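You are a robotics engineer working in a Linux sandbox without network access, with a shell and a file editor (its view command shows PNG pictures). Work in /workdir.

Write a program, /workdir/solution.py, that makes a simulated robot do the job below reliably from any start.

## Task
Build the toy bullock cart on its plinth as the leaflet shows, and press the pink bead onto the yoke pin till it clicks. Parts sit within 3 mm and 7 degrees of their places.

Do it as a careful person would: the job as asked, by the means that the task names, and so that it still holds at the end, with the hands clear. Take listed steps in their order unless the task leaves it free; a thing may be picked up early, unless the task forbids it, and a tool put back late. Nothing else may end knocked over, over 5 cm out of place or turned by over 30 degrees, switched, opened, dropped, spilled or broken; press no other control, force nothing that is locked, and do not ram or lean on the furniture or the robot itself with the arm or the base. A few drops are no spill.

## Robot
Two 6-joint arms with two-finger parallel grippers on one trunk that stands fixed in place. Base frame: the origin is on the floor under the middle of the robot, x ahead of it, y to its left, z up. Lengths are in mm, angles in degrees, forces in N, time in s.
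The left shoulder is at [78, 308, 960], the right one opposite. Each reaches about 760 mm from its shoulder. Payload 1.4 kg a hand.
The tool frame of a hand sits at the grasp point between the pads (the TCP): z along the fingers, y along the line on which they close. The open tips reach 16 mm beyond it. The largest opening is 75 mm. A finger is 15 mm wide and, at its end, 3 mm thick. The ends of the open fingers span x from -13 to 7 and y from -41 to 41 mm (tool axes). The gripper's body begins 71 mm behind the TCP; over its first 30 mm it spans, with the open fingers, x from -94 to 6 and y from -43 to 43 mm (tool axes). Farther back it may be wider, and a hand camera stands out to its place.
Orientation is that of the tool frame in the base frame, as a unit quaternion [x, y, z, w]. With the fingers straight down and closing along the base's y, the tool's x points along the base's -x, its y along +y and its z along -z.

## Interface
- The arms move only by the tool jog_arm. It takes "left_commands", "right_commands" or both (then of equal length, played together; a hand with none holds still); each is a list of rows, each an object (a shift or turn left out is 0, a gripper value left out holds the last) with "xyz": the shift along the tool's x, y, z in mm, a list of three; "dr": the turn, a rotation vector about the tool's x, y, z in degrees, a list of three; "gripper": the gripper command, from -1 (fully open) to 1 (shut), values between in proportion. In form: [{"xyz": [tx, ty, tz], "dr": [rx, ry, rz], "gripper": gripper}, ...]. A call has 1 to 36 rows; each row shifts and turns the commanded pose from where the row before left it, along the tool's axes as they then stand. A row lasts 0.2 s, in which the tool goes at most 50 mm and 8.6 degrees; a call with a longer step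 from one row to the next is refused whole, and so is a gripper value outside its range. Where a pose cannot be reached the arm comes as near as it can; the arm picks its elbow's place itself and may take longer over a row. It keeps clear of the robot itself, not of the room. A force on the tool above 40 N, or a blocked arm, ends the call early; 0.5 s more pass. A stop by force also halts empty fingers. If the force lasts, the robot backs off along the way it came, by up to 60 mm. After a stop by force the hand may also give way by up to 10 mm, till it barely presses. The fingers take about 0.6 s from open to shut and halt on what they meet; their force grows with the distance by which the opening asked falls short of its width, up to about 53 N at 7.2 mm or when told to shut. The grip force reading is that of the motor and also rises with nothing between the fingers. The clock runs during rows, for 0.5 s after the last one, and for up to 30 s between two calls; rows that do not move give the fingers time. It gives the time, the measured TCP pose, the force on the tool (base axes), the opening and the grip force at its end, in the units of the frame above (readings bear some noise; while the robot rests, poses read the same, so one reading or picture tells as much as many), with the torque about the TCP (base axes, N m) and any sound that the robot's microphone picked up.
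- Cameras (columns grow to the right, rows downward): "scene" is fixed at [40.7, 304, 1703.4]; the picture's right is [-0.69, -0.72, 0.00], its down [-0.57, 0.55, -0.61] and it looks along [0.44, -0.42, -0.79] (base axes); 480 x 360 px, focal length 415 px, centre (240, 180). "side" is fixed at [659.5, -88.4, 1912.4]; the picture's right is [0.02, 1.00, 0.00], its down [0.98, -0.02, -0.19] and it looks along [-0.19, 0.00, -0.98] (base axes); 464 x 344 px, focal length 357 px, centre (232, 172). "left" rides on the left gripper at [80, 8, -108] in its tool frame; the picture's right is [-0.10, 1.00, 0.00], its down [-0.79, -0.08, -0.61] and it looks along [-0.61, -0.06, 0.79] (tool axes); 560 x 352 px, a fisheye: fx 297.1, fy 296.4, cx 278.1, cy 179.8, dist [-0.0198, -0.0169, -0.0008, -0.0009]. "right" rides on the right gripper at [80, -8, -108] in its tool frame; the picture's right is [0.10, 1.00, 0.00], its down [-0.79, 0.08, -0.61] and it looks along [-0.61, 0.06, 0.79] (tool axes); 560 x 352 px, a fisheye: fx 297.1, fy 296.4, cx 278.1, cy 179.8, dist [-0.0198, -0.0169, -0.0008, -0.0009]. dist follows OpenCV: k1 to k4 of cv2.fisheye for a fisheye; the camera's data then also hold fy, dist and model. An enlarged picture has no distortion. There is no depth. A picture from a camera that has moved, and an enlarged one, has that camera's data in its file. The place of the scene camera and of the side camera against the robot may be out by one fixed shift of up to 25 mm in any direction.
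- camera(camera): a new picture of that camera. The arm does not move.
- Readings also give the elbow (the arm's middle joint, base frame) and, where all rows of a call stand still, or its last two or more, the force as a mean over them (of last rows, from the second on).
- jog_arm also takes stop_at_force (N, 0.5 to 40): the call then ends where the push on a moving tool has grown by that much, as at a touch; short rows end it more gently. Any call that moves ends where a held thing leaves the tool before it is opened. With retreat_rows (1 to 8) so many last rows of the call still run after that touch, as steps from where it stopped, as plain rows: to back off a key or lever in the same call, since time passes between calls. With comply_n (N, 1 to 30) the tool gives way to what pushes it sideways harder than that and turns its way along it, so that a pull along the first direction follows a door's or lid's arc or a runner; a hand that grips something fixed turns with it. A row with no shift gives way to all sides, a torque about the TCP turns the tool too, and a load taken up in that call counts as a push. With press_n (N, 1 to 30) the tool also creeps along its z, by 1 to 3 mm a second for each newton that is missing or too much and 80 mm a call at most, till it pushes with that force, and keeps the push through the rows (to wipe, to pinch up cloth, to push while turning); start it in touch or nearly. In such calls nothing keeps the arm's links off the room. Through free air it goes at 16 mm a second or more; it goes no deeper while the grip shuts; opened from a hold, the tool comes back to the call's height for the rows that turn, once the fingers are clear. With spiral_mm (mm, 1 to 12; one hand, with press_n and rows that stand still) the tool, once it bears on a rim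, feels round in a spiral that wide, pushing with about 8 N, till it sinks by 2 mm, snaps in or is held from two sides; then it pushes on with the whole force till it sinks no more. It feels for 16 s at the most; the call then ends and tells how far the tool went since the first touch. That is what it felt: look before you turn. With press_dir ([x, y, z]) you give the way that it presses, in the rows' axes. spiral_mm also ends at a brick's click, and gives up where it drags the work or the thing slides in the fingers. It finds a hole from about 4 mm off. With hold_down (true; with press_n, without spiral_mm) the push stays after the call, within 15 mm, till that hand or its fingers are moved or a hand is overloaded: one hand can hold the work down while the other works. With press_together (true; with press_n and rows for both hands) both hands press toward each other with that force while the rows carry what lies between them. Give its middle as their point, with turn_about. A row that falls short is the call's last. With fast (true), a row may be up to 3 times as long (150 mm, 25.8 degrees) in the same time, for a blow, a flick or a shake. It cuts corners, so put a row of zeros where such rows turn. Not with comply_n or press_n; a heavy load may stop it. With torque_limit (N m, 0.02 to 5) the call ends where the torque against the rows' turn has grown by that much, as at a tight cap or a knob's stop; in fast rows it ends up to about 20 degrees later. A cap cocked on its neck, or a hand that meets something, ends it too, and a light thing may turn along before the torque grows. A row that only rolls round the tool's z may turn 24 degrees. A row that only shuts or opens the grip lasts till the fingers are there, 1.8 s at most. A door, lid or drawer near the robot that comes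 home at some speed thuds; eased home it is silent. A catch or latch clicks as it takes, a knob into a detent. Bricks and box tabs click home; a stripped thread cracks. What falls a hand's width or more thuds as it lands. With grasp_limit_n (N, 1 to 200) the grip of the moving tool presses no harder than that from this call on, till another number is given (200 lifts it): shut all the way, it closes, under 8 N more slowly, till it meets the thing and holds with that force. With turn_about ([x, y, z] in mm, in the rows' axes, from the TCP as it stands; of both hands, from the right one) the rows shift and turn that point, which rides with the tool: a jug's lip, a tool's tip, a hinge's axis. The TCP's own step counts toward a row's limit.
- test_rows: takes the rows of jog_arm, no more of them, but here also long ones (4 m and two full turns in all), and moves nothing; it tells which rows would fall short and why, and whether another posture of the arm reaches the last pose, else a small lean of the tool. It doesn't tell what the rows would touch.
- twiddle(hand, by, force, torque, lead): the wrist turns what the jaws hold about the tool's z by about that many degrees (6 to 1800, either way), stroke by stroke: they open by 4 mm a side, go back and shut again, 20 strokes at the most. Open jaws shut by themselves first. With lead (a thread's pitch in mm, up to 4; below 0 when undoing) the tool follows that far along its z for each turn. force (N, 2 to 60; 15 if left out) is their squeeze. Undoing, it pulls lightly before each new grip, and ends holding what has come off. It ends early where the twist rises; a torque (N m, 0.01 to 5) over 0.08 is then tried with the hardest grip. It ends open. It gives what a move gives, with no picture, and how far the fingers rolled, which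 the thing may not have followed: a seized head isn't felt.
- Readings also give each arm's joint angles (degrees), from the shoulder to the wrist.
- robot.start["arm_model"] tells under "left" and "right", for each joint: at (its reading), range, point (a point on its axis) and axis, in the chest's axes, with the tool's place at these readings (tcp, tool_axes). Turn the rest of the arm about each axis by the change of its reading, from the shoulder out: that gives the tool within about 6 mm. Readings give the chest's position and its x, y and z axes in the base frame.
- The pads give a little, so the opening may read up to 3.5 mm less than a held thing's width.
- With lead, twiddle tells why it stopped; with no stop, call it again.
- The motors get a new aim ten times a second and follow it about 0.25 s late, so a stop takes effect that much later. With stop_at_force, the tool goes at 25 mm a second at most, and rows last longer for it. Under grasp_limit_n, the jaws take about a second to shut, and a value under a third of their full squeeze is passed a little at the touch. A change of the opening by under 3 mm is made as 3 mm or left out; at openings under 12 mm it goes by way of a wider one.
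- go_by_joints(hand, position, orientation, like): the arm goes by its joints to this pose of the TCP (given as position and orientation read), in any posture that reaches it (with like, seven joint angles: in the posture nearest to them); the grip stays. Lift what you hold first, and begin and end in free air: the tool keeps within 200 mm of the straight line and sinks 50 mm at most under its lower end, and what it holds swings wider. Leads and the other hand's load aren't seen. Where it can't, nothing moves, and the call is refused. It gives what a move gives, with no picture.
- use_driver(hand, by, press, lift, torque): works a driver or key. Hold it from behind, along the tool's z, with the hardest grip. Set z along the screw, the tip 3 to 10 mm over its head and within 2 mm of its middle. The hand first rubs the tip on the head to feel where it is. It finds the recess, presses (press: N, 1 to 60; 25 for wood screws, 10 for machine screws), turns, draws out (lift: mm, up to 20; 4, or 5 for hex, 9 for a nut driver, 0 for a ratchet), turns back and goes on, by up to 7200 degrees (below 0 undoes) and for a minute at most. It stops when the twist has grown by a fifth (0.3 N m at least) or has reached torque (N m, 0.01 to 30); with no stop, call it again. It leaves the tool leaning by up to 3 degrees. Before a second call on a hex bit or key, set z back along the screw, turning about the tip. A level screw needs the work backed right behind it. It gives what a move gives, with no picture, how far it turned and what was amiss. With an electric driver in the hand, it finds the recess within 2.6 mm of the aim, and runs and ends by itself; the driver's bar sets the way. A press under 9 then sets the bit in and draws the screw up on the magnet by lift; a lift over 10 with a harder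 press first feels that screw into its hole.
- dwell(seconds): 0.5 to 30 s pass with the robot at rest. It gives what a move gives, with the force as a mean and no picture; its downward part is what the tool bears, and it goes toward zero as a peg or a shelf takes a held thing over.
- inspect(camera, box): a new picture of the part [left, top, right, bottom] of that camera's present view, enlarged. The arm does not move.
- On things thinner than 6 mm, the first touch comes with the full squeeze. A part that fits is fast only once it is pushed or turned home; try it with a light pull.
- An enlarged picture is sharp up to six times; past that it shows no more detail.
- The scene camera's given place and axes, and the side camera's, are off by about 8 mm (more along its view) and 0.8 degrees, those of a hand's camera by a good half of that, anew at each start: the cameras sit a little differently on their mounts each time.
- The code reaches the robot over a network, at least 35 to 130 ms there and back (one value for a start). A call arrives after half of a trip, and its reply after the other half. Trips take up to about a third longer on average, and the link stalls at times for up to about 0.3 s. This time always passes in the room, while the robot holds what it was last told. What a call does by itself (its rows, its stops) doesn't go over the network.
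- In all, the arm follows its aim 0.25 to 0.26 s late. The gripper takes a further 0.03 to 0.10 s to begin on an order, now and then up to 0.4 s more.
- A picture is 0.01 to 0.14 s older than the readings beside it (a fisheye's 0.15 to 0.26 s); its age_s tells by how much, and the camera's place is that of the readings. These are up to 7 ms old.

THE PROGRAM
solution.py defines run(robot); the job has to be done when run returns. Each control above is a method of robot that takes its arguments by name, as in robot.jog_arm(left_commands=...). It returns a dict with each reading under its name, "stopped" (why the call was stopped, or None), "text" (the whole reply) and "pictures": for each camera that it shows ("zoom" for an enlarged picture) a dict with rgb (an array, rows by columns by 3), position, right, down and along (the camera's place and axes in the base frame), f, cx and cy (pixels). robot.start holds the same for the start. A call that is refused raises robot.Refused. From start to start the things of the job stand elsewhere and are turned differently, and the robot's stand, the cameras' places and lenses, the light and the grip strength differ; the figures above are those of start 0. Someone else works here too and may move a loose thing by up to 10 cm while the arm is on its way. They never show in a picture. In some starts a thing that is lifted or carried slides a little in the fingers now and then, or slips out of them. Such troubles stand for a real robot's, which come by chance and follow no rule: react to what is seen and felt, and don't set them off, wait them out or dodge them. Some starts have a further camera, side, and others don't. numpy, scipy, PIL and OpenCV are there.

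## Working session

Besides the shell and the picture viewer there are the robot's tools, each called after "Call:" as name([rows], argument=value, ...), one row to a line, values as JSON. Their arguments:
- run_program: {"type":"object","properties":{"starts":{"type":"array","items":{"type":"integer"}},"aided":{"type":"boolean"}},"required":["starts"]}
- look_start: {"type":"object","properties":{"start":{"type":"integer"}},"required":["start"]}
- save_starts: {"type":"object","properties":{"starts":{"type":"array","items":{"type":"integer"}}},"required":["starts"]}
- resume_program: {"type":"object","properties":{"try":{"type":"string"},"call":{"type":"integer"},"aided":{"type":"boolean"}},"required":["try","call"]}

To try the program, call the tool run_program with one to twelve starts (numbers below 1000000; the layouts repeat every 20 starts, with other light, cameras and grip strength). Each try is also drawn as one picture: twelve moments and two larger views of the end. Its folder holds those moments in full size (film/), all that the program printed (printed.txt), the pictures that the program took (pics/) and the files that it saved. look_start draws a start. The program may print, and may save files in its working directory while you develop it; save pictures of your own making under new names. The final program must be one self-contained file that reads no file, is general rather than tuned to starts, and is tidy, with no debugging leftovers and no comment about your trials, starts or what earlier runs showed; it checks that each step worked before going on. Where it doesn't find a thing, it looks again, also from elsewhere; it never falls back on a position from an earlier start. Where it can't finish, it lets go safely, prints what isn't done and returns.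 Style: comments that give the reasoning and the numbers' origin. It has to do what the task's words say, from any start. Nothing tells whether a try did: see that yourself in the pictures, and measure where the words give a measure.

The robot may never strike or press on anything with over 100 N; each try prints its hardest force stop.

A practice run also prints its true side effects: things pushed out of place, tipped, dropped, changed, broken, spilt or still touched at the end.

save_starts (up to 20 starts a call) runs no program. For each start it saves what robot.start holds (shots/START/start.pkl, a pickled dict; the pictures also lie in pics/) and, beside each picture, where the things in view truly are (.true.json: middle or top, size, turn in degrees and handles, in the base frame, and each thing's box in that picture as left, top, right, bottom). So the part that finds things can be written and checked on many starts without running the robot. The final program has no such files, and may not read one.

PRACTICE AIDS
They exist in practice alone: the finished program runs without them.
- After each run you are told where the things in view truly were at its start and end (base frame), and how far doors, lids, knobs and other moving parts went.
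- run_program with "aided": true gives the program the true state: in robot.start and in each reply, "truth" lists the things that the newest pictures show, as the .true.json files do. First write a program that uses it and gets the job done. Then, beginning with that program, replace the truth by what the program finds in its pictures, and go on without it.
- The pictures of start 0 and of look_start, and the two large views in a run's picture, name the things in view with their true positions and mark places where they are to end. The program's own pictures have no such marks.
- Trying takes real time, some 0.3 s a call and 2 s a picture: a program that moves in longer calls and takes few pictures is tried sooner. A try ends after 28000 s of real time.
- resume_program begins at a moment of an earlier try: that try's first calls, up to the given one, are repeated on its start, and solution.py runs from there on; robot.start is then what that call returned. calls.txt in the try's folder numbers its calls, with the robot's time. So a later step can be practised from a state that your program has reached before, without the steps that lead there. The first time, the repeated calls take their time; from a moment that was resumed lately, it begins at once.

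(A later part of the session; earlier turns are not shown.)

```bash
cd /workdir && cat src/g_plan.py src/h_move.py
```

```text
# ---------------------------------------------------------------- planning grasps and ways

class Grasps:
    """All ways to hold a kind of part: tool poses in its frame (grasps, symmetric copies), widths and costs."""

    def __init__(self, kind):
        points, found = kind.shape.points, []
        for point, closing, cost in kind.pinches:
            for side in (1, -1)[:1 if kind.round else 2]:
                across = along(side * np.array(closing), point) @ turn(X, 90 * DEG)
                x, y, z = carry(inverse(across), points).T
                width = 2 * abs(y[(np.hypot(x, z) < 4) & (abs(y) < OPEN / 2)]).max()
                if cost >= 5:       # by two edges
                    width = 2 * abs(y[np.hypot(x, z) < 7]).max()
                near = points[abs(y) > width / 2 - 0.5]
                for angle, depth in itertools.product(range(0, 360, 12), (3, 8, 11.5)):
                    tool = across @ turn(Y, angle * DEG) @ shift(0, 0, -depth)
                    if self.fits(carry(inverse(tool), near), width) and carry(inverse(tool), kind.shape.extremes)[:, 2].min() > -62:
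                        found.append((tool, width, cost + 0.8 * (depth / 11.5) ** 4, depth))
        tools, self.widths, self.costs, self.depths = map(np.array, zip(*found))
        self.tools = kind.copies @ tools[:, None]

    @staticmethod
    def fits(points, width):
        """Whether fingers that close to that width meet the part nowhere but at the pinch."""
        x, y, z = points.T
        back, front, inner, outer = finger_spans(z)
        gap = abs(y) - width / 2
        return not np.any((z < 17.5) & (x > back - 1.5) & (x < front + 1.5) & (gap > inner + 0.7) & (gap < outer + 8))


def hand_balls():
    """Balls (x, y, z, radius, finger) that cover the hand, with margins that grow away from the fingertips."""
    balls, z = [], 14.0
    while z > -70:
        back, front, _, outer = finger_spans(z)
        radius = max(2, 0.5 * outer)
        balls += [(x, side * (outer - radius), z, radius + 0.5 + 0.05 * (16 - z), side) for side in (1, -1)
                  for x in np.linspace(back + radius, front - radius, int((front - back) / radius / 1.9) + 1)]
        z -= 1.7 * radius
    balls += [(x, y, -83, 19, 0) for x in (-84, -57, -30, -3) for y in (-39, -13, 13, 39)]
    balls += [(-44, 0, z, 38, 0) for z in (-110, -135)] + [(-44, 0, -166, 54, 0)]
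    balls += [(x, 0, -119, 17, 0) for x in (10, 32, 54)] + [(x, y, -114, 21, 0) for x in (72, 84) for y in (-6, 6)]
    return np.array(balls)


HAND_BALLS = hand_balls()
CHEST_FRONT, CHEST_TOP = 125, 965


def arm_balls(side, joints, openings):
    """Centres and radii of the balls of the hand and the forearm, in each of these postures."""
    poses = link_poses(side, joints)
    centres = HAND_BALLS[:, :3] + np.asarray(openings)[..., None, None] / 2 * HAND_BALLS[:, 4:] * Y
    elbow, wrist = poses[1][:, None, :3, 3], poses[2][:, None, :3, 3]
    forearm = wrist + np.linspace(0, 1, 6)[:, None] * (elbow - wrist)
    return np.hstack([carry(poses[-1], centres), forearm]), np.r_[HAND_BALLS[:, 3], np.full(6, 55)]


class Room:
    """Tells how far an arm stays from the things on the table, from the table and from the robot's chest."""

    FAR = 30

    def __init__(self, world, without=None):
        self.world = world
        things = [thing for thing in world.scenery if isinstance(thing, Thing) and not thing.rides_on(without)]
        self.tree = cKDTree(np.vstack([np.zeros((1, 3))] + [carry(thing.pose(), thing.shape.points) for thing in things]))

    def gaps(self, centres, radii):
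        gaps = np.minimum(centres[..., 2] - TABLE_TOP, np.maximum(centres[..., 0] - CHEST_FRONT, centres[..., 2] - CHEST_TOP))
        for these in radii < 8, (radii >= 8) & (radii < 25), radii >= 25:
            if these.any():
                distances = self.tree.query(centres[:, these], distance_upper_bound=radii[these].max() + self.FAR)[0]
                gaps[:, these] = np.minimum(gaps[:, these], distances)
        return np.minimum((gaps - radii).min(1), self.FAR)

    def arm_gaps(self, hand, joints, openings):
        return self.gaps(*arm_balls(hand.side, joints, openings))

    def costs(self, hand, tools, openings, lift, exact=True):
        """The cost of taking or leaving a part with the tool at each of these poses: the open hand comes or goes
        along its z, the part along the lift. If not exact, only the ground is reckoned with."""
        costs = np.full(len(tools), np.inf)
        tips = carry(tools, np.array([(x, y, 15) for x in (-6, 6) for y in (-1, 1)]) * np.c_[np.ones(len(tools)), openings / 2 + 2,
                                                                                       np.ones(len(tools))][:, None])
        index = np.flatnonzero((tools[:, 2, 2] < 0.1) & (tips[..., 2].min(1) > TABLE_TOP))
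        joints = hand.joints_for(tools[index])
        index, joints = index[np.isfinite(strain(joints))], joints[np.isfinite(strain(joints))]
        postures = [joints, hand.joints_for(tools[index] @ shift(-BACK_OFF * Z)), hand.joints_for(shift(lift) @ tools[index])]
        lean = angle_between(tools[index, :3, 2], -Z) / (50 * DEG)
        costs[index] = np.max([strain(joints) for joints in postures], 0) + lean ** 2
        keep = np.isfinite(costs[index])
        postures.insert(1, (postures[0] + postures[1]) / 2)
        for joints in postures if exact else postures[:1]:
            these = index[keep]
            if len(these):
                centres, radii = arm_balls(hand.side, joints[keep], openings[these])
                gaps = self.gaps(centres, radii) if exact else (centres[..., 2] - self.world.ground(centres) - radii).min(1)
                costs[these] += np.where(gaps > 0, (4 if joints is postures[0] else 1) * np.exp(-gaps / 3), np.inf)
                keep = np.isfinite(costs[index])
        return costs


BACK_OFF = 45       # how far from a grasp the open hand waits


def outside_cart(points):
    """How far points (in the plinth's frame) lie outside the plinth and the lanes along which the wheels come."""
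    flat = points[..., :2]
    return np.minimum((abs(flat) - PLINTH_HALF).max(-1), (abs(flat - (BED_X, 0)) - (25, 95)).max(-1))


class Station:
    """A pose in which a part rests: on the ground (no base), or fitted to a base along its own z, that deep.
    The tips are the points of the part that go in first; unless given, the end of a peg."""

    def __init__(self, base, local, depth=0.0, tips=None):
        self.base, self.local, self.depth = base, local, depth
        self.tips = np.array([-depth * Z] if tips is None else tips, float)

    def pose(self):
        return self.local if self.base is None else self.base.pose() @ self.local

    def way_out(self):
        return Z if self.base is None else self.pose()[:3, 2]

    def mouths(self):
        """Where the tips are as they first touch."""
        return carry(self.pose(), self.tips + self.depth * Z)

    def lift(self):
        return (self.depth + 22) * self.way_out()


class Route:
    """The cheapest way to bring a part to one of its goals, if need be by putting it down and taking it anew."""

    REGRASP = 7

    def __init__(self, world, hands, part, goals, spare):
        self.world, self.hands, self.part, self.goals, self.spare = world, hands, part, goals, spare
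        self.room = Room(world, part)
        if part.kind.grasps is None:
            part.kind.grasps = Grasps(part.kind)
        if goals is None:       # anywhere out of the way
            spots = self.spots()
            self.goals = goals = spots[::len(spots) // 17 + 1]
        self.grasps, self.stations = part.kind.grasps, list(goals)
        self.tables, self.exact = [self.table(goal, True).min(-1) for goal in goals], set(range(len(goals)))

    def opening(self, width, station):
        """Fingers that leave a fitted part open less than those that come for a loose one."""
        return np.clip(width + (7 if station in self.goals and station.depth else self.spare), 13, OPEN)

    def table(self, station, exact):
        """Costs by hand, grasp and symmetric copy."""
        tools, shape = (station.pose() @ self.grasps.tools).reshape(-1, 4, 4), self.grasps.tools.shape[:2]
        openings = self.opening(np.repeat(self.grasps.widths, shape[1]), station)
        return np.array([self.room.costs(hand, tools, openings, station.lift(), exact).reshape(shape) + self.grasps.costs[:, None] / 2
                         for hand in self.hands])

    def spots(self):
        """Free, level places within easy reach, with the part in all its steady poses; and the free holes made for it."""
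        world, shape = self.world, self.part.shape
        grid = np.array([(x, y, 0.0) for x in range(260, 580, 15) for y in range(-600, 600, 15)])
        rims = world.ground(grid[:, None] + (shape.reach + 8) * SPREAD_OUT[::5])
        grid[:, 2] = rims.max(1)
        others = self.room.tree.data[self.room.tree.data[:, 2] > world.ground(self.room.tree.data) + 3]
        free = cKDTree(others[:, :2]).query(grid[:, :2])[0] - shape.reach
        handy = abs(np.hypot(grid[:, 0] - 60, abs(grid[:, 1]) - 300) - 420)
        worth = np.minimum(free, 60) - 0.15 * handy
        worth[(np.ptp(rims, axis=1) > 0) | (free < 12) | ~world.on_table(grid, shape.reach + 30)] = -np.inf
        for pose in world.plinth.pose(), world.plinth_place:
            worth[outside_cart(carry(inverse(pose), grid)) < shape.reach + 15] = -np.inf
        stations = [Station(tray, pose, -shape.points[:, 2].min()) for tray, pose in self.part.homes
                    if self.part not in world.racked
                    and self.room.tree.query(carry(tray.pose() @ pose, 20 * Z))[0] > 14]
        for side in (1, 1, 1, -1, -1, -1, 0, 0):        # some for each hand, some between them
            here = np.where(side * grid[:, 1] > 0 if side else abs(grid[:, 1]) < 220, worth, -np.inf)
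            if here.max() > -np.inf:
                point = grid[here.argmax()]
                worth[np.linalg.norm(grid - point, axis=1) < 90] = -np.inf
                poses = world.settle(shape, shift(point) @ self.part.kind.steady_turns @ shift(-shape.middle))
                stations += [Station(None, pose) for pose in poses]
        return stations

    def best(self, first_costs):
        """The number of the best next station and the whole cost, given what it costs to get to each station."""
        totals = first_costs(True)
        if totals[:len(self.goals)].min() < self.REGRASP + 2:
            return totals[:len(self.goals)].argmin(), totals[:len(self.goals)].min()
        if len(self.stations) == len(self.goals):
            self.stations += self.spots()
            self.tables += [self.table(station, False).min(-1) for station in self.stations[len(self.goals):]]
        while True:
            tables = np.array(self.tables)
            to_go = np.where(np.arange(len(tables)) < len(self.goals), 0, np.inf)
            for _ in range(3):
                holding = (tables + to_go[:, None, None]).min(0)
                to_go = np.minimum(to_go, (tables + holding).min((1, 2)) + self.REGRASP)
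            totals = first_costs(False) + to_go
            chain = [totals.argmin()]
            while chain[-1] >= len(self.goals) and len(chain) < 4:
                chain.append(np.argmin((tables[chain[-1]] + tables).min((1, 2)) + to_go + np.isin(range(len(tables)), chain) * 99))
            if self.exact.issuperset(chain) or totals.min() == np.inf:
                return chain[0], totals.min()
            for number in set(chain) - self.exact:
                self.tables[number] = self.table(self.stations[number], True).min(-1)
                self.exact.add(number)

    def pick(self, station, penalty):
        """The hand, the grasp's number and its tool pose (in the part's frame) to take the part from where it rests."""
        table = self.table(station, True) + penalty
        number, cost = self.best(lambda _: (table.min(-1) + np.array(self.tables)).min((1, 2)))
        if cost == np.inf:
            return None
        hand, grasp, copy = np.unravel_index(np.argmin(table + self.tables[number][..., None]), table.shape)
        self.cost, self.next = cost, self.stations[number]
        return self.hands[hand], grasp, self.grasps.tools[grasp, copy]

    def put(self, hand):
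        """The next station for the part as it really sits in the hand, and the symmetric copy to go for."""
        tools, known, self.room = self.part.kind.copies @ inverse(self.part.local), {}, Room(self.world, self.part)

        def costs(number):
            station, exact = self.stations[number], number in self.exact
            if (number, exact) not in known:
                openings = np.full(len(tools), self.opening(hand.width + 1, station))
                known[number, exact] = self.room.costs(hand, station.pose() @ tools, openings, station.lift(), exact)
            return known[number, exact]

        number, cost = self.best(lambda _: np.array([costs(number).min() for number in range(len(self.stations))]))
        return None if cost == np.inf else (self.stations[number], self.part.kind.copies[costs(number).argmin()])


# ---------------------------------------------------------------- getting about, and looking

def around(point, radius):
    return point + radius * SPREAD_OUT


class Robot:
    """Both arms and all cameras, with what is known of the things."""

    PARKED = np.array([75, -5, 95, 80, 0, 0]) * DEG       # the left hand up and out to its side

    def __init__(self, robot):
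        self.world = World()
        self.hands = [Hand(self.world, robot, name) for name in ('left', 'right')]
        self.cameras = [Camera(self.world, robot, name) for name in ('scene', 'side') if name in robot.start['pictures']]
        self.not_at = {name: [] for name in self.world.kinds}      # places that looked right from afar, and weren't

    def other(self, hand):
        return self.hands[hand is self.hands[0]]

    def balls(self, hand, joints, opening):
        """The balls that cover an arm and what it holds, in each of these postures."""
        centres, radii = arm_balls(hand.side, joints, np.full(len(joints), opening))
        if hand.held is not None:
            points = hand.held.shape.points
            points = np.vstack([points[(steps(100, 1) * len(points)).astype(int)], hand.held.shape.extremes[::2]])
            centres = np.hstack([centres, carry(link_poses(hand.side, joints)[-1] @ hand.held.local, points)])
            radii = np.r_[radii, np.full(len(points), 2)]
        tools = link_poses(hand.side, joints)[-1]
        return carry(hand.true_pose(tools) @ inverse(tools), centres), radii

    def gaps_between_arms(self, hand, joints):
        other = self.other(hand)
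        (mine, radii), (others, other_radii) = self.balls(hand, joints, OPEN), self.balls(other, other.joints[None], other.width)
        some, few = np.flatnonzero((radii > 10) | (np.arange(len(radii)) % 6 == 0)), (other_radii > 10) | (np.arange(len(other_radii)) % 6 == 0)
        distances = np.linalg.norm(mine[:, some, None] - others[0, few], axis=-1)
        return (distances - radii[some, None] - other_radii[few]).min((1, 2))

    def way_to(self, hand, goal, opening):
        """Postures that lead to the goal clear of all things, by raising the arm at either end if need be."""
        room, best = Room(self.world, hand.held), (-np.inf,)
        for first, last in sorted(itertools.product((0, 6, 13, 22, 34), repeat=2), key=sum):
            path = [hand.joints] + [joints - up * DEG * np.eye(6)[1] for joints, up in ((hand.joints, first), (goal, last)) if up] + [goal]
            joints = np.vstack([np.linspace(a, b, int(abs(b - a).max() / (2 * DEG)) + 2) for a, b in zip(path, path[1:])])
            centres, radii = self.balls(hand, joints, max(opening, hand.width))
            gaps = room.gaps(centres, radii)
            # Near its ends a way can't be clearer than they are.
            travel = np.r_[0, np.cumsum(np.linalg.norm(np.diff(centres[:, 0], axis=0), axis=1))]
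            needed = np.minimum(np.minimum(gaps[0] + 0.15 * travel, gaps[-1] + 0.15 * (travel[-1] - travel)), Room.FAR) - 4
            if (gaps - needed).min() > best[0]:
                best = (gaps - needed).min(), path[1:], joints
            if best[0] >= 0:
                break
        return best[1:]

    def travel(self, hand, goal, opening=None, leeway=45):
        """Takes an arm through free air to a posture; the other arm makes way if it has to."""
        if not np.all(np.isfinite(goal)):
            raise Trouble('the place is out of reach')
        path, joints = self.way_to(hand, goal, hand.width if opening is None else opening)
        if self.gaps_between_arms(hand, joints).min() < min(leeway, self.gaps_between_arms(hand, joints[:1])[0] - 5):
            self.park(self.other(hand))
        stopped = hand.follow(path, opening=opening)
        if stopped:
            raise Trouble(f'the {hand.name} arm was stopped on its way: {stopped}')

    def park(self, hand):
        goal = self.PARKED * (hand.side, 1, 1, 1, 1, 1)
        if abs(goal - hand.joints).max() > 5 * DEG:
            hand.follow(self.way_to(hand, goal, hand.width)[0])

    def seen_share(self, eye, points, without):
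        """The share of the points that nothing hides from the eye."""
        shown = [(thing.shape, thing.pose()) for thing in self.world.scenery if thing not in without.body]
        return np.mean(Stage(shown, eye).cast(unit(points - eye))[0] > np.linalg.norm(points - eye, axis=1) - 3)

    def view(self, hands, points, distances, steep, across=None):
        """Brings the camera of one of these empty hands to where it sees the points, looking down about that
        steeply (degrees) and, if a line of sight is given, across that line. Returns the hand, or None."""
        target, options, room = points.mean(0), [], Room(self.world)
        azimuth, down, roll, distance = (grid.ravel() for grid in np.meshgrid(
            np.arange(-120, 121, 15) * DEG, np.arange(20, 90, 11) * DEG, np.arange(-90, 91, 30) * DEG, distances))
        # The fingers fill one half of the picture, so the target goes into the other half.
        cameras = (shift(target) @ turn(Z, azimuth) @ turn(Y, down + 90 * DEG) @ turn(Z, roll + 90 * DEG)
                   @ shift(-distance[:, None] * Z) @ turn(X, -15 * DEG))
        for hand in hands:
            joints = hand.joints_for(cameras @ inverse(hand.camera.local))
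            costs = (strain(joints) + ((down / DEG - steep) / 25) ** 2 + (distance - distances[0]) / 100
                     + np.linalg.norm(joints - hand.joints, axis=1))
            if across is not None:
                costs += 4 * dot(unit(target - cameras[:, :3, 3]), across) ** 2
            best = np.argsort(np.nan_to_num(costs, nan=np.inf))[:min(300, np.isfinite(costs).sum())]
            if len(best):
                apart = self.gaps_between_arms(hand, joints[best]) > (60 if len(hands) == 1 else -np.inf)
                best = best[apart & (room.gaps(*self.balls(hand, joints[best], OPEN)) > 22)]
                options += [(costs[k], hand, joints[k], cameras[k, :3, 3]) for k in best]
        best = (np.inf, None, None)
        for cost, hand, joints, eye in sorted(options, key=lambda option: option[0])[:60]:
            if cost < best[0]:
                best = min(best, (cost + 8 * (1 - self.seen_share(eye, points, hand)), hand, joints), key=lambda option: option[0])
        if best[1] is not None:
            self.travel(best[1], best[2], OPEN)
        return best[1]

    def look(self, camera, points):
        """Takes a picture of these points and corrects the belief by it."""
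        return self.see(camera.zoom(points))

    def see(self, picture):
        for hand in self.hands:     # the joints have some play
            hand.wander(0.7)
        fingers = [finger for hand in self.hands for finger in hand.fingers if picture.camera.hand is not None]
        picture.support = self.world.track(picture, [thing for thing in self.world.scenery if isinstance(thing, Thing)] + fingers)
        return picture

    def allowed(self, thing):
        """Where a thing can be: the trays stand to either side, the leaflet behind."""
        low, high = {'left tray': ((330, 100), (750, 520)), 'right tray': ((330, -550), (750, -130)), 'plinth': ((280, -300), (750, 250)),
                     'leaflet': ((680, -500), (1100, 500))}.get(thing.name, ((200, -750), (850, 750)))

        def allowed(points):
            fine = np.all((points[..., :2] > low) & (points[..., :2] < high), -1)
            for place in self.not_at[thing.name]:
                fine = fine & (np.linalg.norm((points - place)[..., :2], axis=-1) > 18)
            return fine
        return allowed

    def seek_in(self, pictures, things):
        world = self.world
        all_odds = [Odds(picture, world.scenery) for picture in pictures]
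        for thing in things:
            if thing not in world.scenery and world.find(thing, all_odds, self.allowed(thing)):
                thing.checked = False
                if thing.shape.reach > 140:
                    for picture in pictures:
                        world.track(picture, [other for other in world.scenery if other.rides_on(thing)])

    @staticmethod
    def patch(x, y, half_x, half_y):
        return np.array([(x + a, y + b, z) for a in (-half_x, half_x) for b in (-half_y, half_y) for z in (TABLE_TOP, TABLE_TOP + 60)])

    def search(self, things, near=None):
        """Seeks whichever of these things have no known place: with the fixed cameras, then from above with a hand."""
        world = self.world

        def missing():
            return [thing for thing in things if thing not in world.scenery]

        for camera in self.cameras:
            if missing():
                for hand in self.hands:
                    self.park(hand)
                pictures = [self.look(camera, self.patch(520, y, 260, 250)) for y in (-400, -30, 340)]
                if world.table not in world.scenery:
                    wide = camera.zoom(self.patch(620, 0, 400, 700) + 250 * np.outer(np.arange(8) == 7, Z))
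                    world.see_table(pictures + [wide])
                    self.seek_in(pictures, [world.left_tray, world.right_tray, world.plinth])
                    self.seek_in([wide], [world.leaflet])
                self.seek_in(pictures, things)
        edge = world.table.pose()[0, 3] + world.table.shape.points[:, 0].min()
        places = [np.array([edge + x, y, TABLE_TOP + 20]) for x in (110, 330) for y in (-480, -240, 0, 240, 480)]
        while missing() and places:
            first = missing()[0]
            hint = near if near is not None else (500, 350 if first.name in ('linchpin', 'bead') else -450, TABLE_TOP)
            place = places.pop(np.argmin(np.linalg.norm(np.subtract(places, hint), axis=1)))
            hand = self.view(self.hands, around(place + 70 * Z, 1)[:1], (300, 360), 70)
            if hand is not None:
                self.seek_in([self.look(hand.camera, self.patch(*place[:2], 140, 150))], things)
        return not missing()

    def refind(self, thing, picture, radius):
        """Finds a thing anew near its believed place, however it may lie there."""
        world, place, before = self.world, thing.middle(), self.world.remember()
        world.forget(thing)
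        thing.checked = world.find(thing, [Odds(picture, world.scenery)],
                                   lambda points: np.linalg.norm((points - place)[..., :2], axis=-1) < radius)
        if not thing.checked:
            world.restore(before)
            return False
        world.scenery += [other for other in before[2] if other.rides_on(thing) and other not in world.scenery]
        return True

    def locate(self, thing):
        """Makes sure, from near by, where and how a thing lies."""
        for _ in range(5):
            if thing in self.world.scenery and thing.checked:
                return
            if not self.search([thing], None if thing.parent is None and not thing.local[:3, 3].any() else thing.middle()):
                break
            place, reach = thing.middle(), thing.shape.reach
            hand = self.view(self.hands, around(place + reach * Z, 1)[:1], (170 + reach, 240 + reach, 320 + reach), 60)
            if hand is not None and (self.refind(thing, self.look(hand.camera, around(place, reach + 35)), 45)
                                     or self.refind(thing, self.look(hand.camera, around(place, reach + 110)), 140)):
                return
            self.not_at[thing.name].append(place)
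            self.world.forget(thing)
        raise Trouble(f'the {thing.name} is nowhere to be seen')
```

```bash
cd /workdir && cat src/i_job.py; cat hook.py x3.py build.py dev.py
```

```text
# ---------------------------------------------------------------- picking and fitting

class Fitter(Robot):
    def span(self, hand, part):
        """Points that a picture of the part at the fingertips has to hold."""
        return np.vstack([carry(part.pose(), part.shape.extremes), around(part.middle(), 45), around(hand.pose()[:3, 3], 40)])

    def confirm(self, hand, part):
        """Looks at a part by the fingertips; it has to be about where it is believed to be."""
        if self.look(hand.camera, self.span(hand, part)).support.get(part, 0) < 0.8 * World.SURE:
            part.checked = False
            raise Trouble(f'the {part.name} is not where it was')

    def pick(self, part, goals):
        """Takes a part in a way that leads to one of its goals. Returns the hand and the route."""
        self.locate(part)
        rest = Station(None, part.pose(), 0 if part.parent is None else 12)
        for spare in (14, 8):
            route = Route(self.world, self.hands, part, goals, spare)
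            choice = route.pick(rest, 0)
            if choice:
                break
        else:
            raise Trouble(f'there is no way to take the {part.name} to its place')
        hand, number, grasp = choice
        width = route.grasps.widths[number]

        def tool(gap=0):
            return part.pose() @ grasp @ shift(-gap * Z)

        log('pick', part.name, hand.name, 'cost %.1f' % route.cost, 'direct' if route.next in route.goals else 'via', 'w %.1f' % width,
            'at', tool()[:3, 3].round(), 'z', tool()[:3, 2].round(2), 'grasp', grasp[:3, 3].round(), 'q', (hand.joints_for(tool()) / DEG).round())
        self.travel(hand, hand.joints_for(tool(BACK_OFF)), route.opening(width, None))
        part.loosen(1.5, 0.7)
        self.confirm(hand, part)
        aside = np.linalg.norm((inverse(hand.pose()) @ tool())[:2, 3]) > 3
        hand.slide(*[tool(0.8 * BACK_OFF)] * int(aside), tool(3))
        for _ in range(3):
            part.loosen(1, 0.3)
            self.confirm(hand, part)
            if hand.trim(np.zeros((1, 3)), tool()[None, :3, 3], 1.3) < 5:
                break
        aside = (inverse(hand.pose()) @ tool())[1, 3]
        log('  grasp error', (inverse(hand.pose()) @ tool())[:3, 3].round(1), (rotvec(inverse(hand.pose()) @ tool()) / DEG).round(1))
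        hand.grip(0)
        log('  width', hand.width)
        if not -4.5 < hand.width - width < 2.5:
            part.checked = False
            raise Trouble(f'the fingers closed to {hand.width:.0f} mm on the {part.name}, not to {width:.0f} mm')
        part.hand_over(hand)
        part.local, hand.held = shift(-aside * Y) @ part.local, part
        part.loosen(2.5, np.array([0.6, 1, 0.6]))
        hand.slide(shift(35 * Z) @ hand.pose(), pace=0.3)
        self.confirm(hand, part)
        log('  in hand', (part.local @ grasp)[:3, 3].round(1), (rotvec(part.local @ grasp) / DEG).round(1))
        return hand, route

    def put_down(self, hand, station, copy):
        part = hand.held

        def tool(gap):
            return shift(gap * Z) @ station.pose() @ copy @ inverse(part.local)

        self.travel(hand, hand.joints_for(tool(25)))
        self.look(hand.camera, around(part.middle(), part.shape.reach + 80))
        hand.slide(tool(-2), pace=0.3, free=False)
        self.release(hand, None)
        part.checked = False
        self.refind(part, self.look(hand.camera, around(part.middle(), part.shape.reach + 40)), 45)

    def release(self, hand, base):
        """Opens the fingers as far as there is room for, and draws them back."""
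        part, hand.held = hand.held, None
        part.hand_over(base)
        openings = np.clip(hand.width + np.array([20, 14, 9]), 13, OPEN)
        gaps = Room(self.world, part).arm_gaps(hand, np.tile(hand.joints, (3, 1)), openings)
        hand.grip(openings[np.argmax(np.minimum(gaps, 2.5))])
        hand.slide(hand.pose() @ shift(-BACK_OFF * Z), pace=0.4)
        part.loosen(3, 2)

    def shaken(self, hand):
        """After a touch, the hand may have bent, the part slid in it, the plinth shifted and the bed rocked."""
        hand.wander(30)
        if hand.held is not None:
            hand.held.loosen(1.5, 0.5)
        self.world.plinth.loosen(np.array([0.05, 0.05, 1]), np.array([1.5, 1.5, 0.05]))
        for part in self.world.parts:
            if part.rides_on(self.world.plinth):
                part.loosen(0.7, 0.15)

    def fit_in(self, hand, station, copy):
        """Fits the held part while its own camera and that of the other hand watch from two sides."""
        part, tips, cameras = hand.held, carry(inverse(copy), station.tips), [hand.camera]

        def tool(gap):
            return shift(gap * station.way_out()) @ station.pose() @ copy @ inverse(part.local)

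        def miss():
            """Where the tips are, from their seats and along the station's axes."""
            return carry(inverse(station.pose()) @ part.pose(), tips) - station.tips

        def watch():
            for camera in cameras:
                self.look(camera, np.vstack([around(station.mouths().mean(0), 55), carry(part.pose(), part.shape.extremes)]))
                log('   miss', miss().round(2).tolist(), (rotvec(inverse(station.pose() @ copy) @ part.pose()) / DEG).round(1),
                    'sd', np.sqrt(np.diag(part.doubt(station.base, station.mouths()[0]))).round(2))

        log('fit', part.name, 'at', station.pose()[:3, 3].round(), 'z', tool(0)[:3, 2].round(2), 'q', (hand.joints_for(tool(0)) / DEG).round())
        self.travel(hand, hand.joints_for(tool(station.depth + 25)))
        part.loosen(1, 0.3)
        self.look(hand.camera, np.vstack([around(station.mouths().mean(0), 90), self.span(hand, part)]))
        for attempt in range(4):
            hand.slide(tool(station.depth + 11), pace=0.3)
            if len(cameras) == 1:
                points = np.vstack([station.mouths() + gap * station.way_out() for gap in (2, 8)])
                helper = self.view([self.other(hand)], points, (170, 220, 280), 35, unit(points[0] - hand.camera.pose()[:3, 3]))
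                cameras += [] if helper is None else [helper.camera]
            for _ in range(4):
                watch()
                if hand.trim(carry(part.local, tips), station.mouths(), 0.45, station.way_out(), 4) < 1:
                    break
            joint, rate = hand.leader(carry(part.local, tips), station.way_out())
            hand.follow([hand.joints - np.eye(6)[joint] * (miss()[:, 2].mean() - station.depth + 2.5) / rate], 0.2, free=False)
            log('   drove', miss().round(2).tolist(), hand.force)
            hand.slide(tool(-3), pace=0.15, free=False)
            log('   pushed', miss().round(2).tolist(), hand.force)
            self.shaken(hand)
            watch()
            if part.name == 'bead' or miss()[:, 2].max() > 0.5 * station.depth:
                hand.press(-station.way_out(), 30 if part.name == 'bead' else 8, 5, **({} if miss()[:, 2].max() < station.depth - 2 else {'spiral_mm': 3}))
                log('   pressed', miss().round(2).tolist(), hand.reply['stopped'], hand.reply['text'][-400:].replace('\n', ' | '))
                self.shaken(hand)
                watch()
            if miss()[:, 2].max() < 0.5 * station.depth:
                break
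        else:
            raise Trouble(f'the {part.name} does not go in')
        self.release(hand, station.base)
        self.shaken(hand)
        watch()
        if np.linalg.norm(miss(), axis=1).max() > 2.2 or angle_between(part.pose()[:3, 2], (station.pose() @ copy)[:3, 2]) > 5 * DEG:
            raise Trouble(f'the {part.name} does not sit right')

    def bring(self, part, goals):
        """Takes a part to one of the goals, if need be by way of other places. Returns that goal."""
        for _ in range(5):
            hand = part.parent
            hand, route = (hand, Route(self.world, self.hands, part, goals, 14)) if hand in self.hands else self.pick(part, goals)
            choice = route.put(hand)
            if choice is None:
                raise Trouble(f'there is no place for the {part.name} as it is held')
            (self.fit_in if choice[0].depth else self.put_down)(hand, *choice)
            if choice[0] in route.goals:
                return choice[0]
        raise Trouble(f'the {part.name} got no nearer to its place')


# ---------------------------------------------------------------- the job

def leaflet_steps(world):
    """The parts in the leaflet's order, each with its places."""
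    plinth, bed, sides = world.plinth, world.named('bed')[0], (1, -1)

    def pair(x):
        return [(x, 0, 0), (-x, 0, 0)]

    def on_deck(xs, ys):
        return [Station(bed, shift(x, y, DECK), 9) for x in xs for y in ys]

    stakes = np.multiply(STAKE_Y, sides)
    return [('bullock', [Station(plinth, shift(POCKET_X, side * POCKET_Y, POCKET_FLOOR), SLAB - POCKET_FLOOR, pair(34)) for side in sides]),
            ('bed', [Station(plinth, shift(BED_X, 0, POST_TOP), 8.7, pair(PEG_X))]),
            ('wheel', [Station(bed, along(side * Y, (0, side * (BOLSTER + HUB + 0.5), AXLE_Z)), 40, [-HUB * Z]) for side in sides]),
            ('linchpin', [Station(bed, shift(0, side * PIN_Y, AXLE_Z + 4.87), 11) for side in sides]),
            ('driver', on_deck([RIDER_X], [0])),
            ('churn', on_deck([-RIDER_X], [0])),
            ('yellow stake', on_deck([0], stakes)),
            ('red stake', on_deck([STAKE_X, -STAKE_X], stakes)),
            ('rail', [Station(bed, shift(0, y, DECK + STAKE_TOP), 12.2, pair(STAKE_X)) for y in stakes]),
            ('yoke', [Station(bed, shift(YOKE_X, 0, POLE_TOP) @ turn(Z, 90 * DEG), 16.6, pair(20))]),
            ('bead', [Station(bed, shift(YOKE_X, 0, 15), 10, [(0, 0, 0)])])]


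class Job(Fitter):
    def __init__(self, robot):
        super().__init__(robot)
        self.steps, self.fitted, self.plinth_ready = leaflet_steps(self.world), {}, False

    def loose_parts(self):
        return [part for part in self.world.parts if part not in self.world.racked]

    def survey(self):
        world = self.world
        if not self.search([world.left_tray, world.right_tray, world.plinth] + self.loose_parts()):
            log('not all found')
        for part in self.loose_parts():
            self.locate(part)

    def choose_plinth_place(self):
        """Where both arms reach the bed, and one the yoke, without stretching; the trays have to stay clear."""
        world = self.world
        x, y, yaw = (grid.ravel() for grid in np.meshgrid(np.arange(340, 620, 10), np.arange(-200, 160, 10), np.arange(-180, 180, 10)))
        poses = shift(np.c_[x, y, np.full(len(x), TABLE_TOP)]) @ turn(Z, yaw * DEG)
        costs = np.zeros(len(poses))
        for place, side, weight in ((BED_X, 1, 2), (BED_X, -1, 2), (BED_X + YOKE_X, -1, 1), (BED_X + YOKE_X, 1, 0.3)):
            distance = np.linalg.norm((poses @ (place, 0, 0, 1))[:, :2] - (60, 300 * side), axis=1)
            costs += weight * (np.maximum(0, distance - 470) / 50) ** 2
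        corners = carry(poses, [(*(PLINTH_HALF * (a, b)), 0) for a in (1, -1) for b in (1, -1)])
        costs[~world.on_table(corners, 12).all(1)] = np.inf
        fixed = np.vstack([carry(thing.pose(), thing.shape.points[::7]) for thing in (world.left_tray, world.right_tray, world.leaflet)
                           if thing in world.scenery])
        fixed = fixed[fixed[:, 2] < TABLE_TOP + 14]
        loose = [carry(part.pose(), part.shape.extremes) for part in self.loose_parts()]
        best = (np.inf, None)
        for k in np.argsort(costs):
            if costs[k] >= best[0]:
                break
            gap = outside_cart(carry(inverse(poses[k]), fixed)).min()
            if gap > 8:
                crowded = sum(outside_cart(carry(inverse(poses[k]), points)).min() < 14 for points in loose)
                best = min(best, (costs[k] + 5 * np.exp(-gap / 14) + 3 * crowded, k))
        world.plinth_place = world.plinth.pose() if best[1] is None else poses[best[1]]
        log('plinth to', world.plinth_place[:3, 3].round(), yaw[best[1]], 'cost', best[0])

    def place_plinth(self):
        world = self.world
        for part in self.loose_parts():
            if outside_cart(carry(inverse(world.plinth_place) @ part.pose(), part.shape.extremes)).min() < 14:
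                self.bring(part, None)
        self.bring(world.plinth, [Station(None, world.plinth_place)])
        self.plinth_ready = True

    def add_part(self, name, stations):
        free = [station for station in stations if station not in self.fitted]
        parts = [part for part in self.world.named(name) if part not in self.fitted.values()]
        part = min(parts, key=lambda part: (part.parent not in self.hands + [free[0].base], part.middle()[0]))
        self.fitted[self.bring(part, free)] = part

    def recover(self):
        """Gets both hands into free air."""
        for hand in self.hands:
            if hand.pose()[2, 3] < TABLE_TOP + 170:
                if hand.held is None:
                    hand.grip(np.clip(hand.width + 9, 13, OPEN))
                    hand.slide(hand.pose() @ shift(-BACK_OFF * Z), pace=0.4)

    def attempt(self, action, *arguments):
        for _ in range(3):
            try:
                return action(*arguments)
            except Trouble as trouble:
                log('TROUBLE', trouble)
                self.recover()
        raise Trouble('it was tried three times')

    def build(self):
        if not self.plinth_ready:
            self.attempt(self.survey)
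            self.choose_plinth_place()
            self.attempt(self.place_plinth)
        for name, stations in self.steps:
            while not all(station in self.fitted for station in stations):
                checkpoint(self)
                self.attempt(self.add_part, name, stations)


def log(*words):
    print(*words)


def checkpoint(job):
    pass
"""dev hook: appended to the built solution; records replies, draws pictures, logs"""
import sys,os,time,pickle,numpy as np,cv2
sys.path.insert(0,'/workdir')
import dev
LOG=[]
class Rec:
    def __init__(s,robot): s.robot=robot; s.start=robot.start; s.Refused=robot.Refused; s.n=0; s.t=0; s.f=open('replies.pkl','wb'); pickle.dump(('start',{},robot.start),s.f)
    def __getattr__(s,name):
        def call(**k):
            r=getattr(s.robot,name)(**k); s.n+=1; s.t=r.get('t',s.t); pickle.dump((name,k,r),s.f); s.f.flush(); s.last=r; return r
        return call
class Replay:
    class Refused(Exception): pass
    def __init__(s,run,upto=10**9): s.f=open('/workdir/runs/%s/replies.pkl'%run,'rb'); s.start=pickle.load(s.f)[2]; s.n=0; s.t=0; s.upto=upto
    def __getattr__(s,name):
        def call(**k):
            if s.n>=s.upto: raise EOFError
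            n,k0,r=pickle.load(s.f); s.n+=1; s.t=r.get('t',s.t); s.last=r
            if n!=name: raise EOFError('diverged at %d: %s vs %s'%(s.n,n,name))
            return r
        return call
def install(ns,robot,draw='o'):
    t0=time.time(); np.set_printoptions(suppress=True,linewidth=200,legacy='1.25')
    LOG[:]=[open('log.txt','w')]
    def log(*w):
        print('[%d %.0f/%.0f]'%(robot.n,robot.t,time.time()-t0),*w,flush=True,file=LOG[0])
        if w and w[0]=='TROUBLE': print(robot.n,*w[1:])
    ns['log']=log
    if draw: os.makedirs(draw,exist_ok=True)
    look=ns['Robot'].look
    def look2(self,camera,points):
        p=look(self,camera,points)
        if draw:
            p.raw=robot.last['pictures']['zoom']['rgb']
            im=dev.overlay(self.world,p,scale=1.5,flip=camera.hand is not None,edges=getattr(p,'edges',[]))
            cv2.imwrite('%s/%04d.jpg'%(draw,robot.n),im[...,::-1],[1,88])
        log('    look',camera.name,' '.join('%s %.2f'%(t.name.split()[-1][:5],v) for t,v in p.support.items()))
        return p
    ns['Robot'].look=look2
    find=ns['World'].find
    def find2(self,thing,odds,allowed):
        del ns['DEBUG'][:]; r=find(self,thing,odds,allowed); b=sorted(ns['DEBUG'],key=lambda d:-d[3])[:2]
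        log('    find',thing.name,r,(thing.middle().round(),thing.pose()[:3,2].round(2)) if r else '',['%.0f %.2f %.0f'%d[1:4] for d in b]); return r
    ns['World'].find=find2
    return log


import io,types,traceback,json,glob
def dump(ns,job,path):
    class P(pickle.Pickler):
        def persistent_id(s,o):
            if isinstance(o,(Rec,Replay)): return ('robot',)
            if isinstance(o,type) and ns.get(o.__name__) is o and o.__module__==ns['Job'].__module__: return ('class',o.__name__)
            for k,v in named.items():
                if o is v: return ('obj',k)
        def reducer_override(s,o):
            if type(o).__module__==ns['Job'].__module__ and ns.get(type(o).__name__) is type(o):
                return (blank,(type(o),),o.__dict__)
            return NotImplemented
    w=job.world; named={}
    for k,v in w.kinds.items(): named['k'+k]=v; named['s'+k]=v.shape
    ids={id(v):k for k,v in named.items()}
    def pid(s,o):
        if isinstance(o,(Rec,Replay)): return ('robot',)
        if isinstance(o,type) and ns.get(o.__name__) is o and o.__module__==ns['Job'].__module__: return ('class',o.__name__)
        if id(o) in ids: return ('obj',ids[id(o)])
    P.persistent_id=pid
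    P(open(path,'wb')).dump(job)
def blank(c): return object.__new__(c)
def load(ns,robot,path):
    kinds=ns['make_kinds']()
    class U(pickle.Unpickler):
        def persistent_load(s,p):
            if p[0]=='robot': return robot
            if p[0]=='class': return ns[p[1]]
            return kinds[p[1][1:]] if p[1][0]=='k' else kinds[p[1][1:]].shape
    return U(open(path,'rb')).load()
def main(ns,robot,draw='o'):
    robot=Rec(robot); log=install(ns,robot,draw); os.makedirs('ck',exist_ok=True); job=None
    t=robot.start.get('t',0)
    if t>0:   # resumed: take the checkpoint with this robot time
        for f in sorted(glob.glob('/workdir/runs/*/ck/*.json'),reverse=True):
            c=json.load(open(f))
            if c['start']==os.getcwd().split('start')[-1] and abs(c['t']-t)<0.06:
                job=load(ns,robot,f[:-5]+'.pkl'); robot.n=c['n']; robot.t=t; log('resumed',f); break
        else: print('no checkpoint for t',t); return
    def checkpoint(job):
        dump(ns,job,'ck/%04d.pkl'%robot.n); json.dump(dict(t=robot.t,n=robot.n,start=os.getcwd().split('start')[-1]),open('ck/%04d.json'%robot.n,'w')); log('CHECKPOINT',robot.n,len(job.fitted))
    ns['checkpoint']=checkpoint
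    job=job or ns['Job'](robot)
    try: ns.get('experiment',ns['Job'].build)(job); end='DONE'
    except Exception as e: traceback.print_exc(file=LOG[0]); end='FAILED %r'%e
    log(end); print(end,'fitted',len(job.fitted),'calls',robot.n,'t %.0f'%robot.t)


def run(robot):
    import sys; sys.path.insert(0,'/workdir'); import hook
    hook.main(globals(),robot)
import sys,dev
tail=open(sys.argv[1]).read() if len(sys.argv)>1 else ''
open('/workdir/solution.py','w').write(dev.source()+tail)
"""dev loader: concatenates src/*.py (tunable numbers marked with ~) into one namespace"""
import re,glob,pickle,json,os,numpy as np,cv2
NUM=re.compile(r'~(-?\d+\.\d+)')
def source(upto='z'):
    return ''.join(NUM.sub(r'\1',open(f).read()) for f in sorted(glob.glob('/workdir/src/*.py')) if os.path.basename(f)[0]<=upto)
def load(upto='z'):
    open('/tmp/sol_%s.py'%upto,'w').write(source(upto))
    ns={}; exec(compile(source(upto),'/tmp/sol_%s.py'%upto,'exec'),ns); return ns
def pk(f): return pickle.load(open(f if f.endswith('.pkl') else f+'.pkl','rb'))
def truth(s):
    th={}
    for f in glob.glob(f'/workdir/shots/{s%20}/pics/*.true.json'):
        for t in json.load(open(f))['things']: th[(t['name'],tuple(t['centre']))]=t
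    return list(th.values())
def overlay(B,pic,things=None,scale=2,flip=True,edges=None,crop=None,found=True):
    im=cv2.resize(np.clip(getattr(pic,'raw',pic.rgb),0,255).astype(np.uint8),None,fx=scale,fy=scale,interpolation=cv2.INTER_CUBIC)
    if edges is None: edges=B.edges(pic,things or B.scenery,1500)
    for e in edges:
        tr=np.ones(len(e))
        if found and len(e):
            e.measure(); e.evidence(np.zeros(6),1.2); tr=e.trust
        for p,t in zip(e.pixels,tr):
            cv2.circle(im,tuple(int(v) for v in ((p+.5)*scale-.5)*16),int(16*max(0.7,scale*.5)),(0,255,255) if t>.5 else (255,0,255),-1,cv2.LINE_AA,4)
    if crop is not None:
        p=np.vstack([e.pixels for e in edges if e.thing in crop] or [np.array([[0,0],[50,50]])])*scale; lo=np.maximum(p.min(0)-20,0).astype(int); hi=(p.max(0)+20).astype(int); im=im[lo[1]:hi[1],lo[0]:hi[0]]
    return np.ascontiguousarray(im[::-1,::-1]) if flip else im
def sheet(ims,out,cols,cell=None,names=None):
    if cell: ims=[cv2.resize(i,None,fx=cell/max(i.shape[:2]),fy=cell/max(i.shape[:2]),interpolation=cv2.INTER_AREA) for i in ims]
    w=max(i.shape[1] for i in ims);h=max(i.shape[0] for i in ims);R=(len(ims)+cols-1)//cols
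    T=np.zeros((h*R,w*cols,3),np.uint8)
    for k,i in enumerate(ims):
        y,x=k//cols*h,k%cols*w; T[y:y+i.shape[0],x:x+i.shape[1]]=i
        if names: cv2.putText(T,str(names[k]),(x+3,y+14),0,.5,(0,0,0),3); cv2.putText(T,str(names[k]),(x+3,y+14),0,.5,(255,255,0),1)
    cv2.imwrite('/workdir/v/'+out+'.png',T[...,::-1])
```

```bash
cd /workdir && cat retrack.py fake.py; ls runs; ls runs/022_start3 | head -30
```

```text
"""re-tracks the pictures of a run from a checkpoint with the present sources; saves the state before each look"""
import sys,time,os,copy; sys.path.insert(0,'/workdir')
import dev,hook,numpy as np,cv2,pickle
NS=dev.load(); globals().update(NS); np.set_printoptions(suppress=True,linewidth=200,precision=1,legacy='1.25')
def calls(run):
    f=open('/workdir/runs/%s/replies.pkl'%run,'rb')
    while True:
        try: yield pickle.load(f)
        except EOFError: return
def start(run,ck):
    job=hook.load(NS,None,'/workdir/runs/%s/ck/%04d.pkl'%(run,ck)); job.world.hands=job.hands; return job
def walk(run,ck,upto,fix=None,draw=None,base=0):
    job=start(run,ck); w=job.world
    if fix: fix(job)
    for n,(name,k,r) in enumerate(calls(run),base):
        if n<=ck: continue
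        if n>upto: break
        if name=='jog_arm':
            for h in job.hands:
                rows=k.get(h.name+'_commands')
                if not rows: h.take_in(r); continue
                g=[row['gripper'] for row in rows if 'gripper' in row]; w0=h.width; h.take_in(r)
                if g and g[-1]==1 and h.width>3:
                    t=min(w.parts+[w.plinth],key=lambda t:np.linalg.norm(carry(t.pose(),t.shape.points)-h.pose()[:3,3],axis=1).min())
                    t.hand_over(h); h.held=t; t.loosen(2.5,1)
                elif g and h.held is not None and h.width>w0+2:
                    t=h.held; t.hand_over(None); h.held=None; t.loosen(3,2); job.shaken(h)
                elif h.held is not None and (np.linalg.norm(h.force)>6 or 'press_n' in k or len(rows)>3): job.shaken(h)
        elif name=='inspect':
            cam=[c for c in job.cameras+[h.camera for h in job.hands] if c.name==k['camera']][0]
            yield n,job,cam,r['pictures']['zoom']
def things_of(job,cam):
    return [t for t in job.world.scenery if isinstance(t,Thing)]+[f for h in job.hands for f in h.fingers if cam.hand is not None]
def show(job,p,data,f):
    p.raw=data['rgb']; cv2.imwrite(f,dev.overlay(job.world,p,scale=1.5,flip=p.camera.hand is not None,edges=getattr(p,'edges',[]))[...,::-1],[1,88])
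def fix1(job):
    job.world.place(job.world.plinth,None,shift(404,-50,740)@turn(Z,-90*DEG),np.array([.1,.1,3]),np.array([10,10,.1]))
FIX={'022_start1':fix1}
if __name__=='__main__':
    run,ck,upto=sys.argv[1],int(sys.argv[2]),int(sys.argv[3]); d='/tmp/rt_'+run; os.makedirs(d,exist_ok=True)
    for n,job,cam,data in walk(run,ck,upto,FIX.get(run)):
        t=time.time(); e0=cam.hand.errors.copy() if cam.hand else 0; p=job.see(Picture(data,cam)); t=time.time()-t
        s=''
        if cam.hand: e=cam.hand.errors; e=e[:6]+e[6:]; s='%s %s'%(e[:3]/DEG,e[3:])
        b=min(job.world.named('bullock'),key=lambda b:np.linalg.norm(b.middle()-job.world.plinth.middle())); r=inverse(job.world.plinth.pose())@b.pose()
        print(n,cam.name[0],'%.1fs'%t,s,(r[:3,3],rotvec(r)/DEG) if abs(r[:3,3]).max()<100 else '',' '.join('%s %.2f'%(t.name.split()[-1][:4],v) for t,v in p.support.items() if t.name in('plinth','right tray','left tray','bullock','bed')))
        show(job,p,data,'%s/%04d.jpg'%(d,n))
"""offline stand-in: exact kinematics + constant error, ray-cast pictures, parts stick to the fingers"""
import sys,time; sys.path.insert(0,'/workdir')
import dev,numpy as np,cv2,pickle
NS=dev.load(); globals().update(NS)
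class Fake:
    class Refused(Exception): pass
    def __init__(s,start,render=True):
        s.start=dev.pk('/workdir/shots/%d/start'%start); s.W=W=World(); L=dev.pk('/workdir/layouts')[start]; s.t=0; s.render=render; s.n=0
        lo=L['tb'][1]; W.table.shape=Shape([box('table',(lo[0],lo[0]+900),(lo[1],lo[1]+1185),(-1,0))],50,100)
        for k,t in enumerate([W.table,W.leaflet,W.left_tray,W.right_tray,W.plinth]+W.parts):
            t.local=L[k][1] if k in L else shift(680,-520,740); W.scenery.append(t)
        s.h={n:Hand(W,s,n) for n in('left','right')}; rng=np.random.default_rng(start)
        for h in s.h.values():
            h.errors=np.r_[h.LASTING*rng.normal(size=6)*.7*render,np.zeros(6)]; h.read(h.reading); h.cmd=link_poses(h.side,h.joints)[-1]; h.q=h.joints.copy(); h.w=75
        s.fixed={n:camera_pose(p) for n,p in s.start['pictures'].items()}
    def reply(s):
        r=dict(stopped=None,text='',t=s.t)
        for n,h in s.h.items():
            T=link_poses(h.side,h.q)[-1]; q=(h.q/DEG).round(1)
            r.update({n+'_position':T[:3,3],n+'_orientation':Rotation.from_matrix(T[:3,:3]).as_quat(),n+'_grip_width':h.w,n+'_ft_force':np.zeros(3),n+'_joint angles':[-h.side*q[0],q[1],0,q[2],q[3],90+h.side*q[4],-h.side*q[5]]})
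        for n,h in s.h.items(): h.take_in(r)
        return r
    def jog_arm(s,**k):
        for n,h in s.h.items():
            h.n=TICK*np.random.normal(size=6)*s.render; hist=[]
            for row in k.get(n+'_commands',[]):
                assert np.linalg.norm(row.get('xyz',0))<=50 and np.linalg.norm(row.get('dr',0))<=8.6
                h.cmd=h.cmd@small_pose(np.r_[np.array(row.get('dr',[0,0,0]))*DEG,row.get('xyz',[0,0,0])]); q=joints_for(h.side,h.cmd); s.t+=.2
                if np.all(np.isfinite(q)): hist.append(q)
                if 'gripper' in row and len(hist): h.q=np.clip(h.q,q-BAND+h.n,q+BAND+h.n)
                if 'gripper' in row:
                    s.reply(); w=75*(1-row['gripper'])/2
                    if w>h.w and h.held: h.held.hand_over(None); h.held=None
                    if w<h.w and not h.held:
                        for t in s.W.parts+[s.W.plinth]:
                            x,y,z=carry(inverse(h.pose())@t.pose(),t.shape.points).T; b,f,i,_=finger_spans(z); m=(z<16)&(z>-60)&(x>b)&(x<f)&(abs(y)<h.w/2+1)
                            if m.sum()>5 and (y-i)[m].max()-(y+i)[m].min()>w:
                                hi,lo=(y-i)[m].max(),(y+i)[m].min(); w=hi-lo; t.hand_over(h); t.local=shift(0,-(hi+lo)/2,0)@t.local; h.held=t; break
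                    h.w=w; s.t+=.5
            if hist:
                H=np.array([getattr(h,'c0',hist[0])]+hist+hist[-1:]*2); h.c0=hist[-1]
                for a,b,c in zip(H,H[1:],H[2:]):
                    q=.2*a+.6*b+.2*c; h.q=h.q+np.where((b-a)*(c-b)<-1e-5,.7,1)*(np.clip(h.q,q-BAND+h.n,q+BAND+h.n)-h.q)
        s.t+=.6; return s.reply()
    def inspect(s,camera,box):
        p=s.start['pictures'][camera]; b=np.array(box,float).reshape(2,2)-[p['cx'],p['cy']]; s.t+=.1
        if camera in s.h:
            h=s.h[camera]; given=h.reading@h.camera.mount; true=h.pose()@h.camera.mount; size=np.array([560,560])
            c=np.array([(x,y) for x in b[:,0] for y in b[:,1]]); r=np.linalg.norm(c,axis=1,keepdims=True); c=c/r*np.tan(np.minimum(r/p['f'],1.1))
        else: given=s.fixed[camera]; true=shift(8,-10,5)@given; size=np.array(p['rgb'].shape[1::-1]); c=b/p['f']
        f=(size/np.ptp(c,axis=0)).min(); cc=size/2-f*(c.min(0)+c.max(0))/2; im=np.zeros((size[1],size[0],3),np.uint8)
        if s.render:
            px=np.argwhere(np.ones(size[::-1]//2))[:,::-1]*2+1.; rays=unit(np.c_[(px-cc)/f,np.ones(len(px))])@true[:3,:3].T; D=np.full(len(px),1e5); C=np.full((len(px),3),120.)
            for t in s.W.scenery:
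                v=t.middle()-true[:3,3]; d=np.linalg.norm(v); m=np.flatnonzero(rays@v>(np.sqrt(d*d-t.shape.reach**2) if d>t.shape.reach else -1e9))
                if len(m):
                    dist,_,pa,no=Stage([(t.shape,t.pose())],true[:3,3]).cast(rays[m]); k=dist<D[m]; D[m[k]]=dist[k]; C[m[k]]=PAINT_TABLE[pa[k],:3]*(.75+.35*abs(no[k]@unit([.3,.2,1])))[:,None]
            im=cv2.resize(cv2.GaussianBlur(np.clip(C,0,255).reshape(*size[::-1]//2,3),(0,0),.5),tuple(size),interpolation=cv2.INTER_CUBIC).clip(0,255).astype(np.uint8)
        return dict(pictures=dict(zoom=dict(rgb=im,f=f,cx=cc[0],cy=cc[1],position=given[:3,3],right=given[:3,0],down=given[:3,1],along=given[:3,2])))
if __name__=='__main__':
    import os,shutil; d='/workdir/runs/fake_start%s'%sys.argv[2]; shutil.rmtree(d,ignore_errors=True); os.makedirs(d); os.chdir(d)
    src=dev.source()+open('/workdir/'+sys.argv[1]).read(); open('solution.py','w').write(src); ns={}; exec(compile(src,'solution.py','exec'),ns); ns['run'](Fake(int(sys.argv[2])))
002_start0
003_start0
004_start0
005_start0
005_start27
006_start0
007_start0
007_start1
008_start6
009_start0
010_start0
010_start1
010_start2
010_start3
010_start4
010_start5
010_start6
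010_start7
010_start8
010_start9
011_start10
011_start11
011_start12
011_start13
011_start14
011_start15
011_start16
011_start17
011_start18
011_start19
012_start4
012_start9
013_start0
013_start2
014_start0
014_start4
015_start0
015_start4
016_start0
017_start0
017_start3
018_start1
018_start2
019_start1
019_start2
020_start4
020_start5
021_start1
021_start2
022_start1
022_start3
fake_start1
calls.txt
ck
film
film.png
log.txt
o
pics
printed.txt
replies.pkl
solution.py
```

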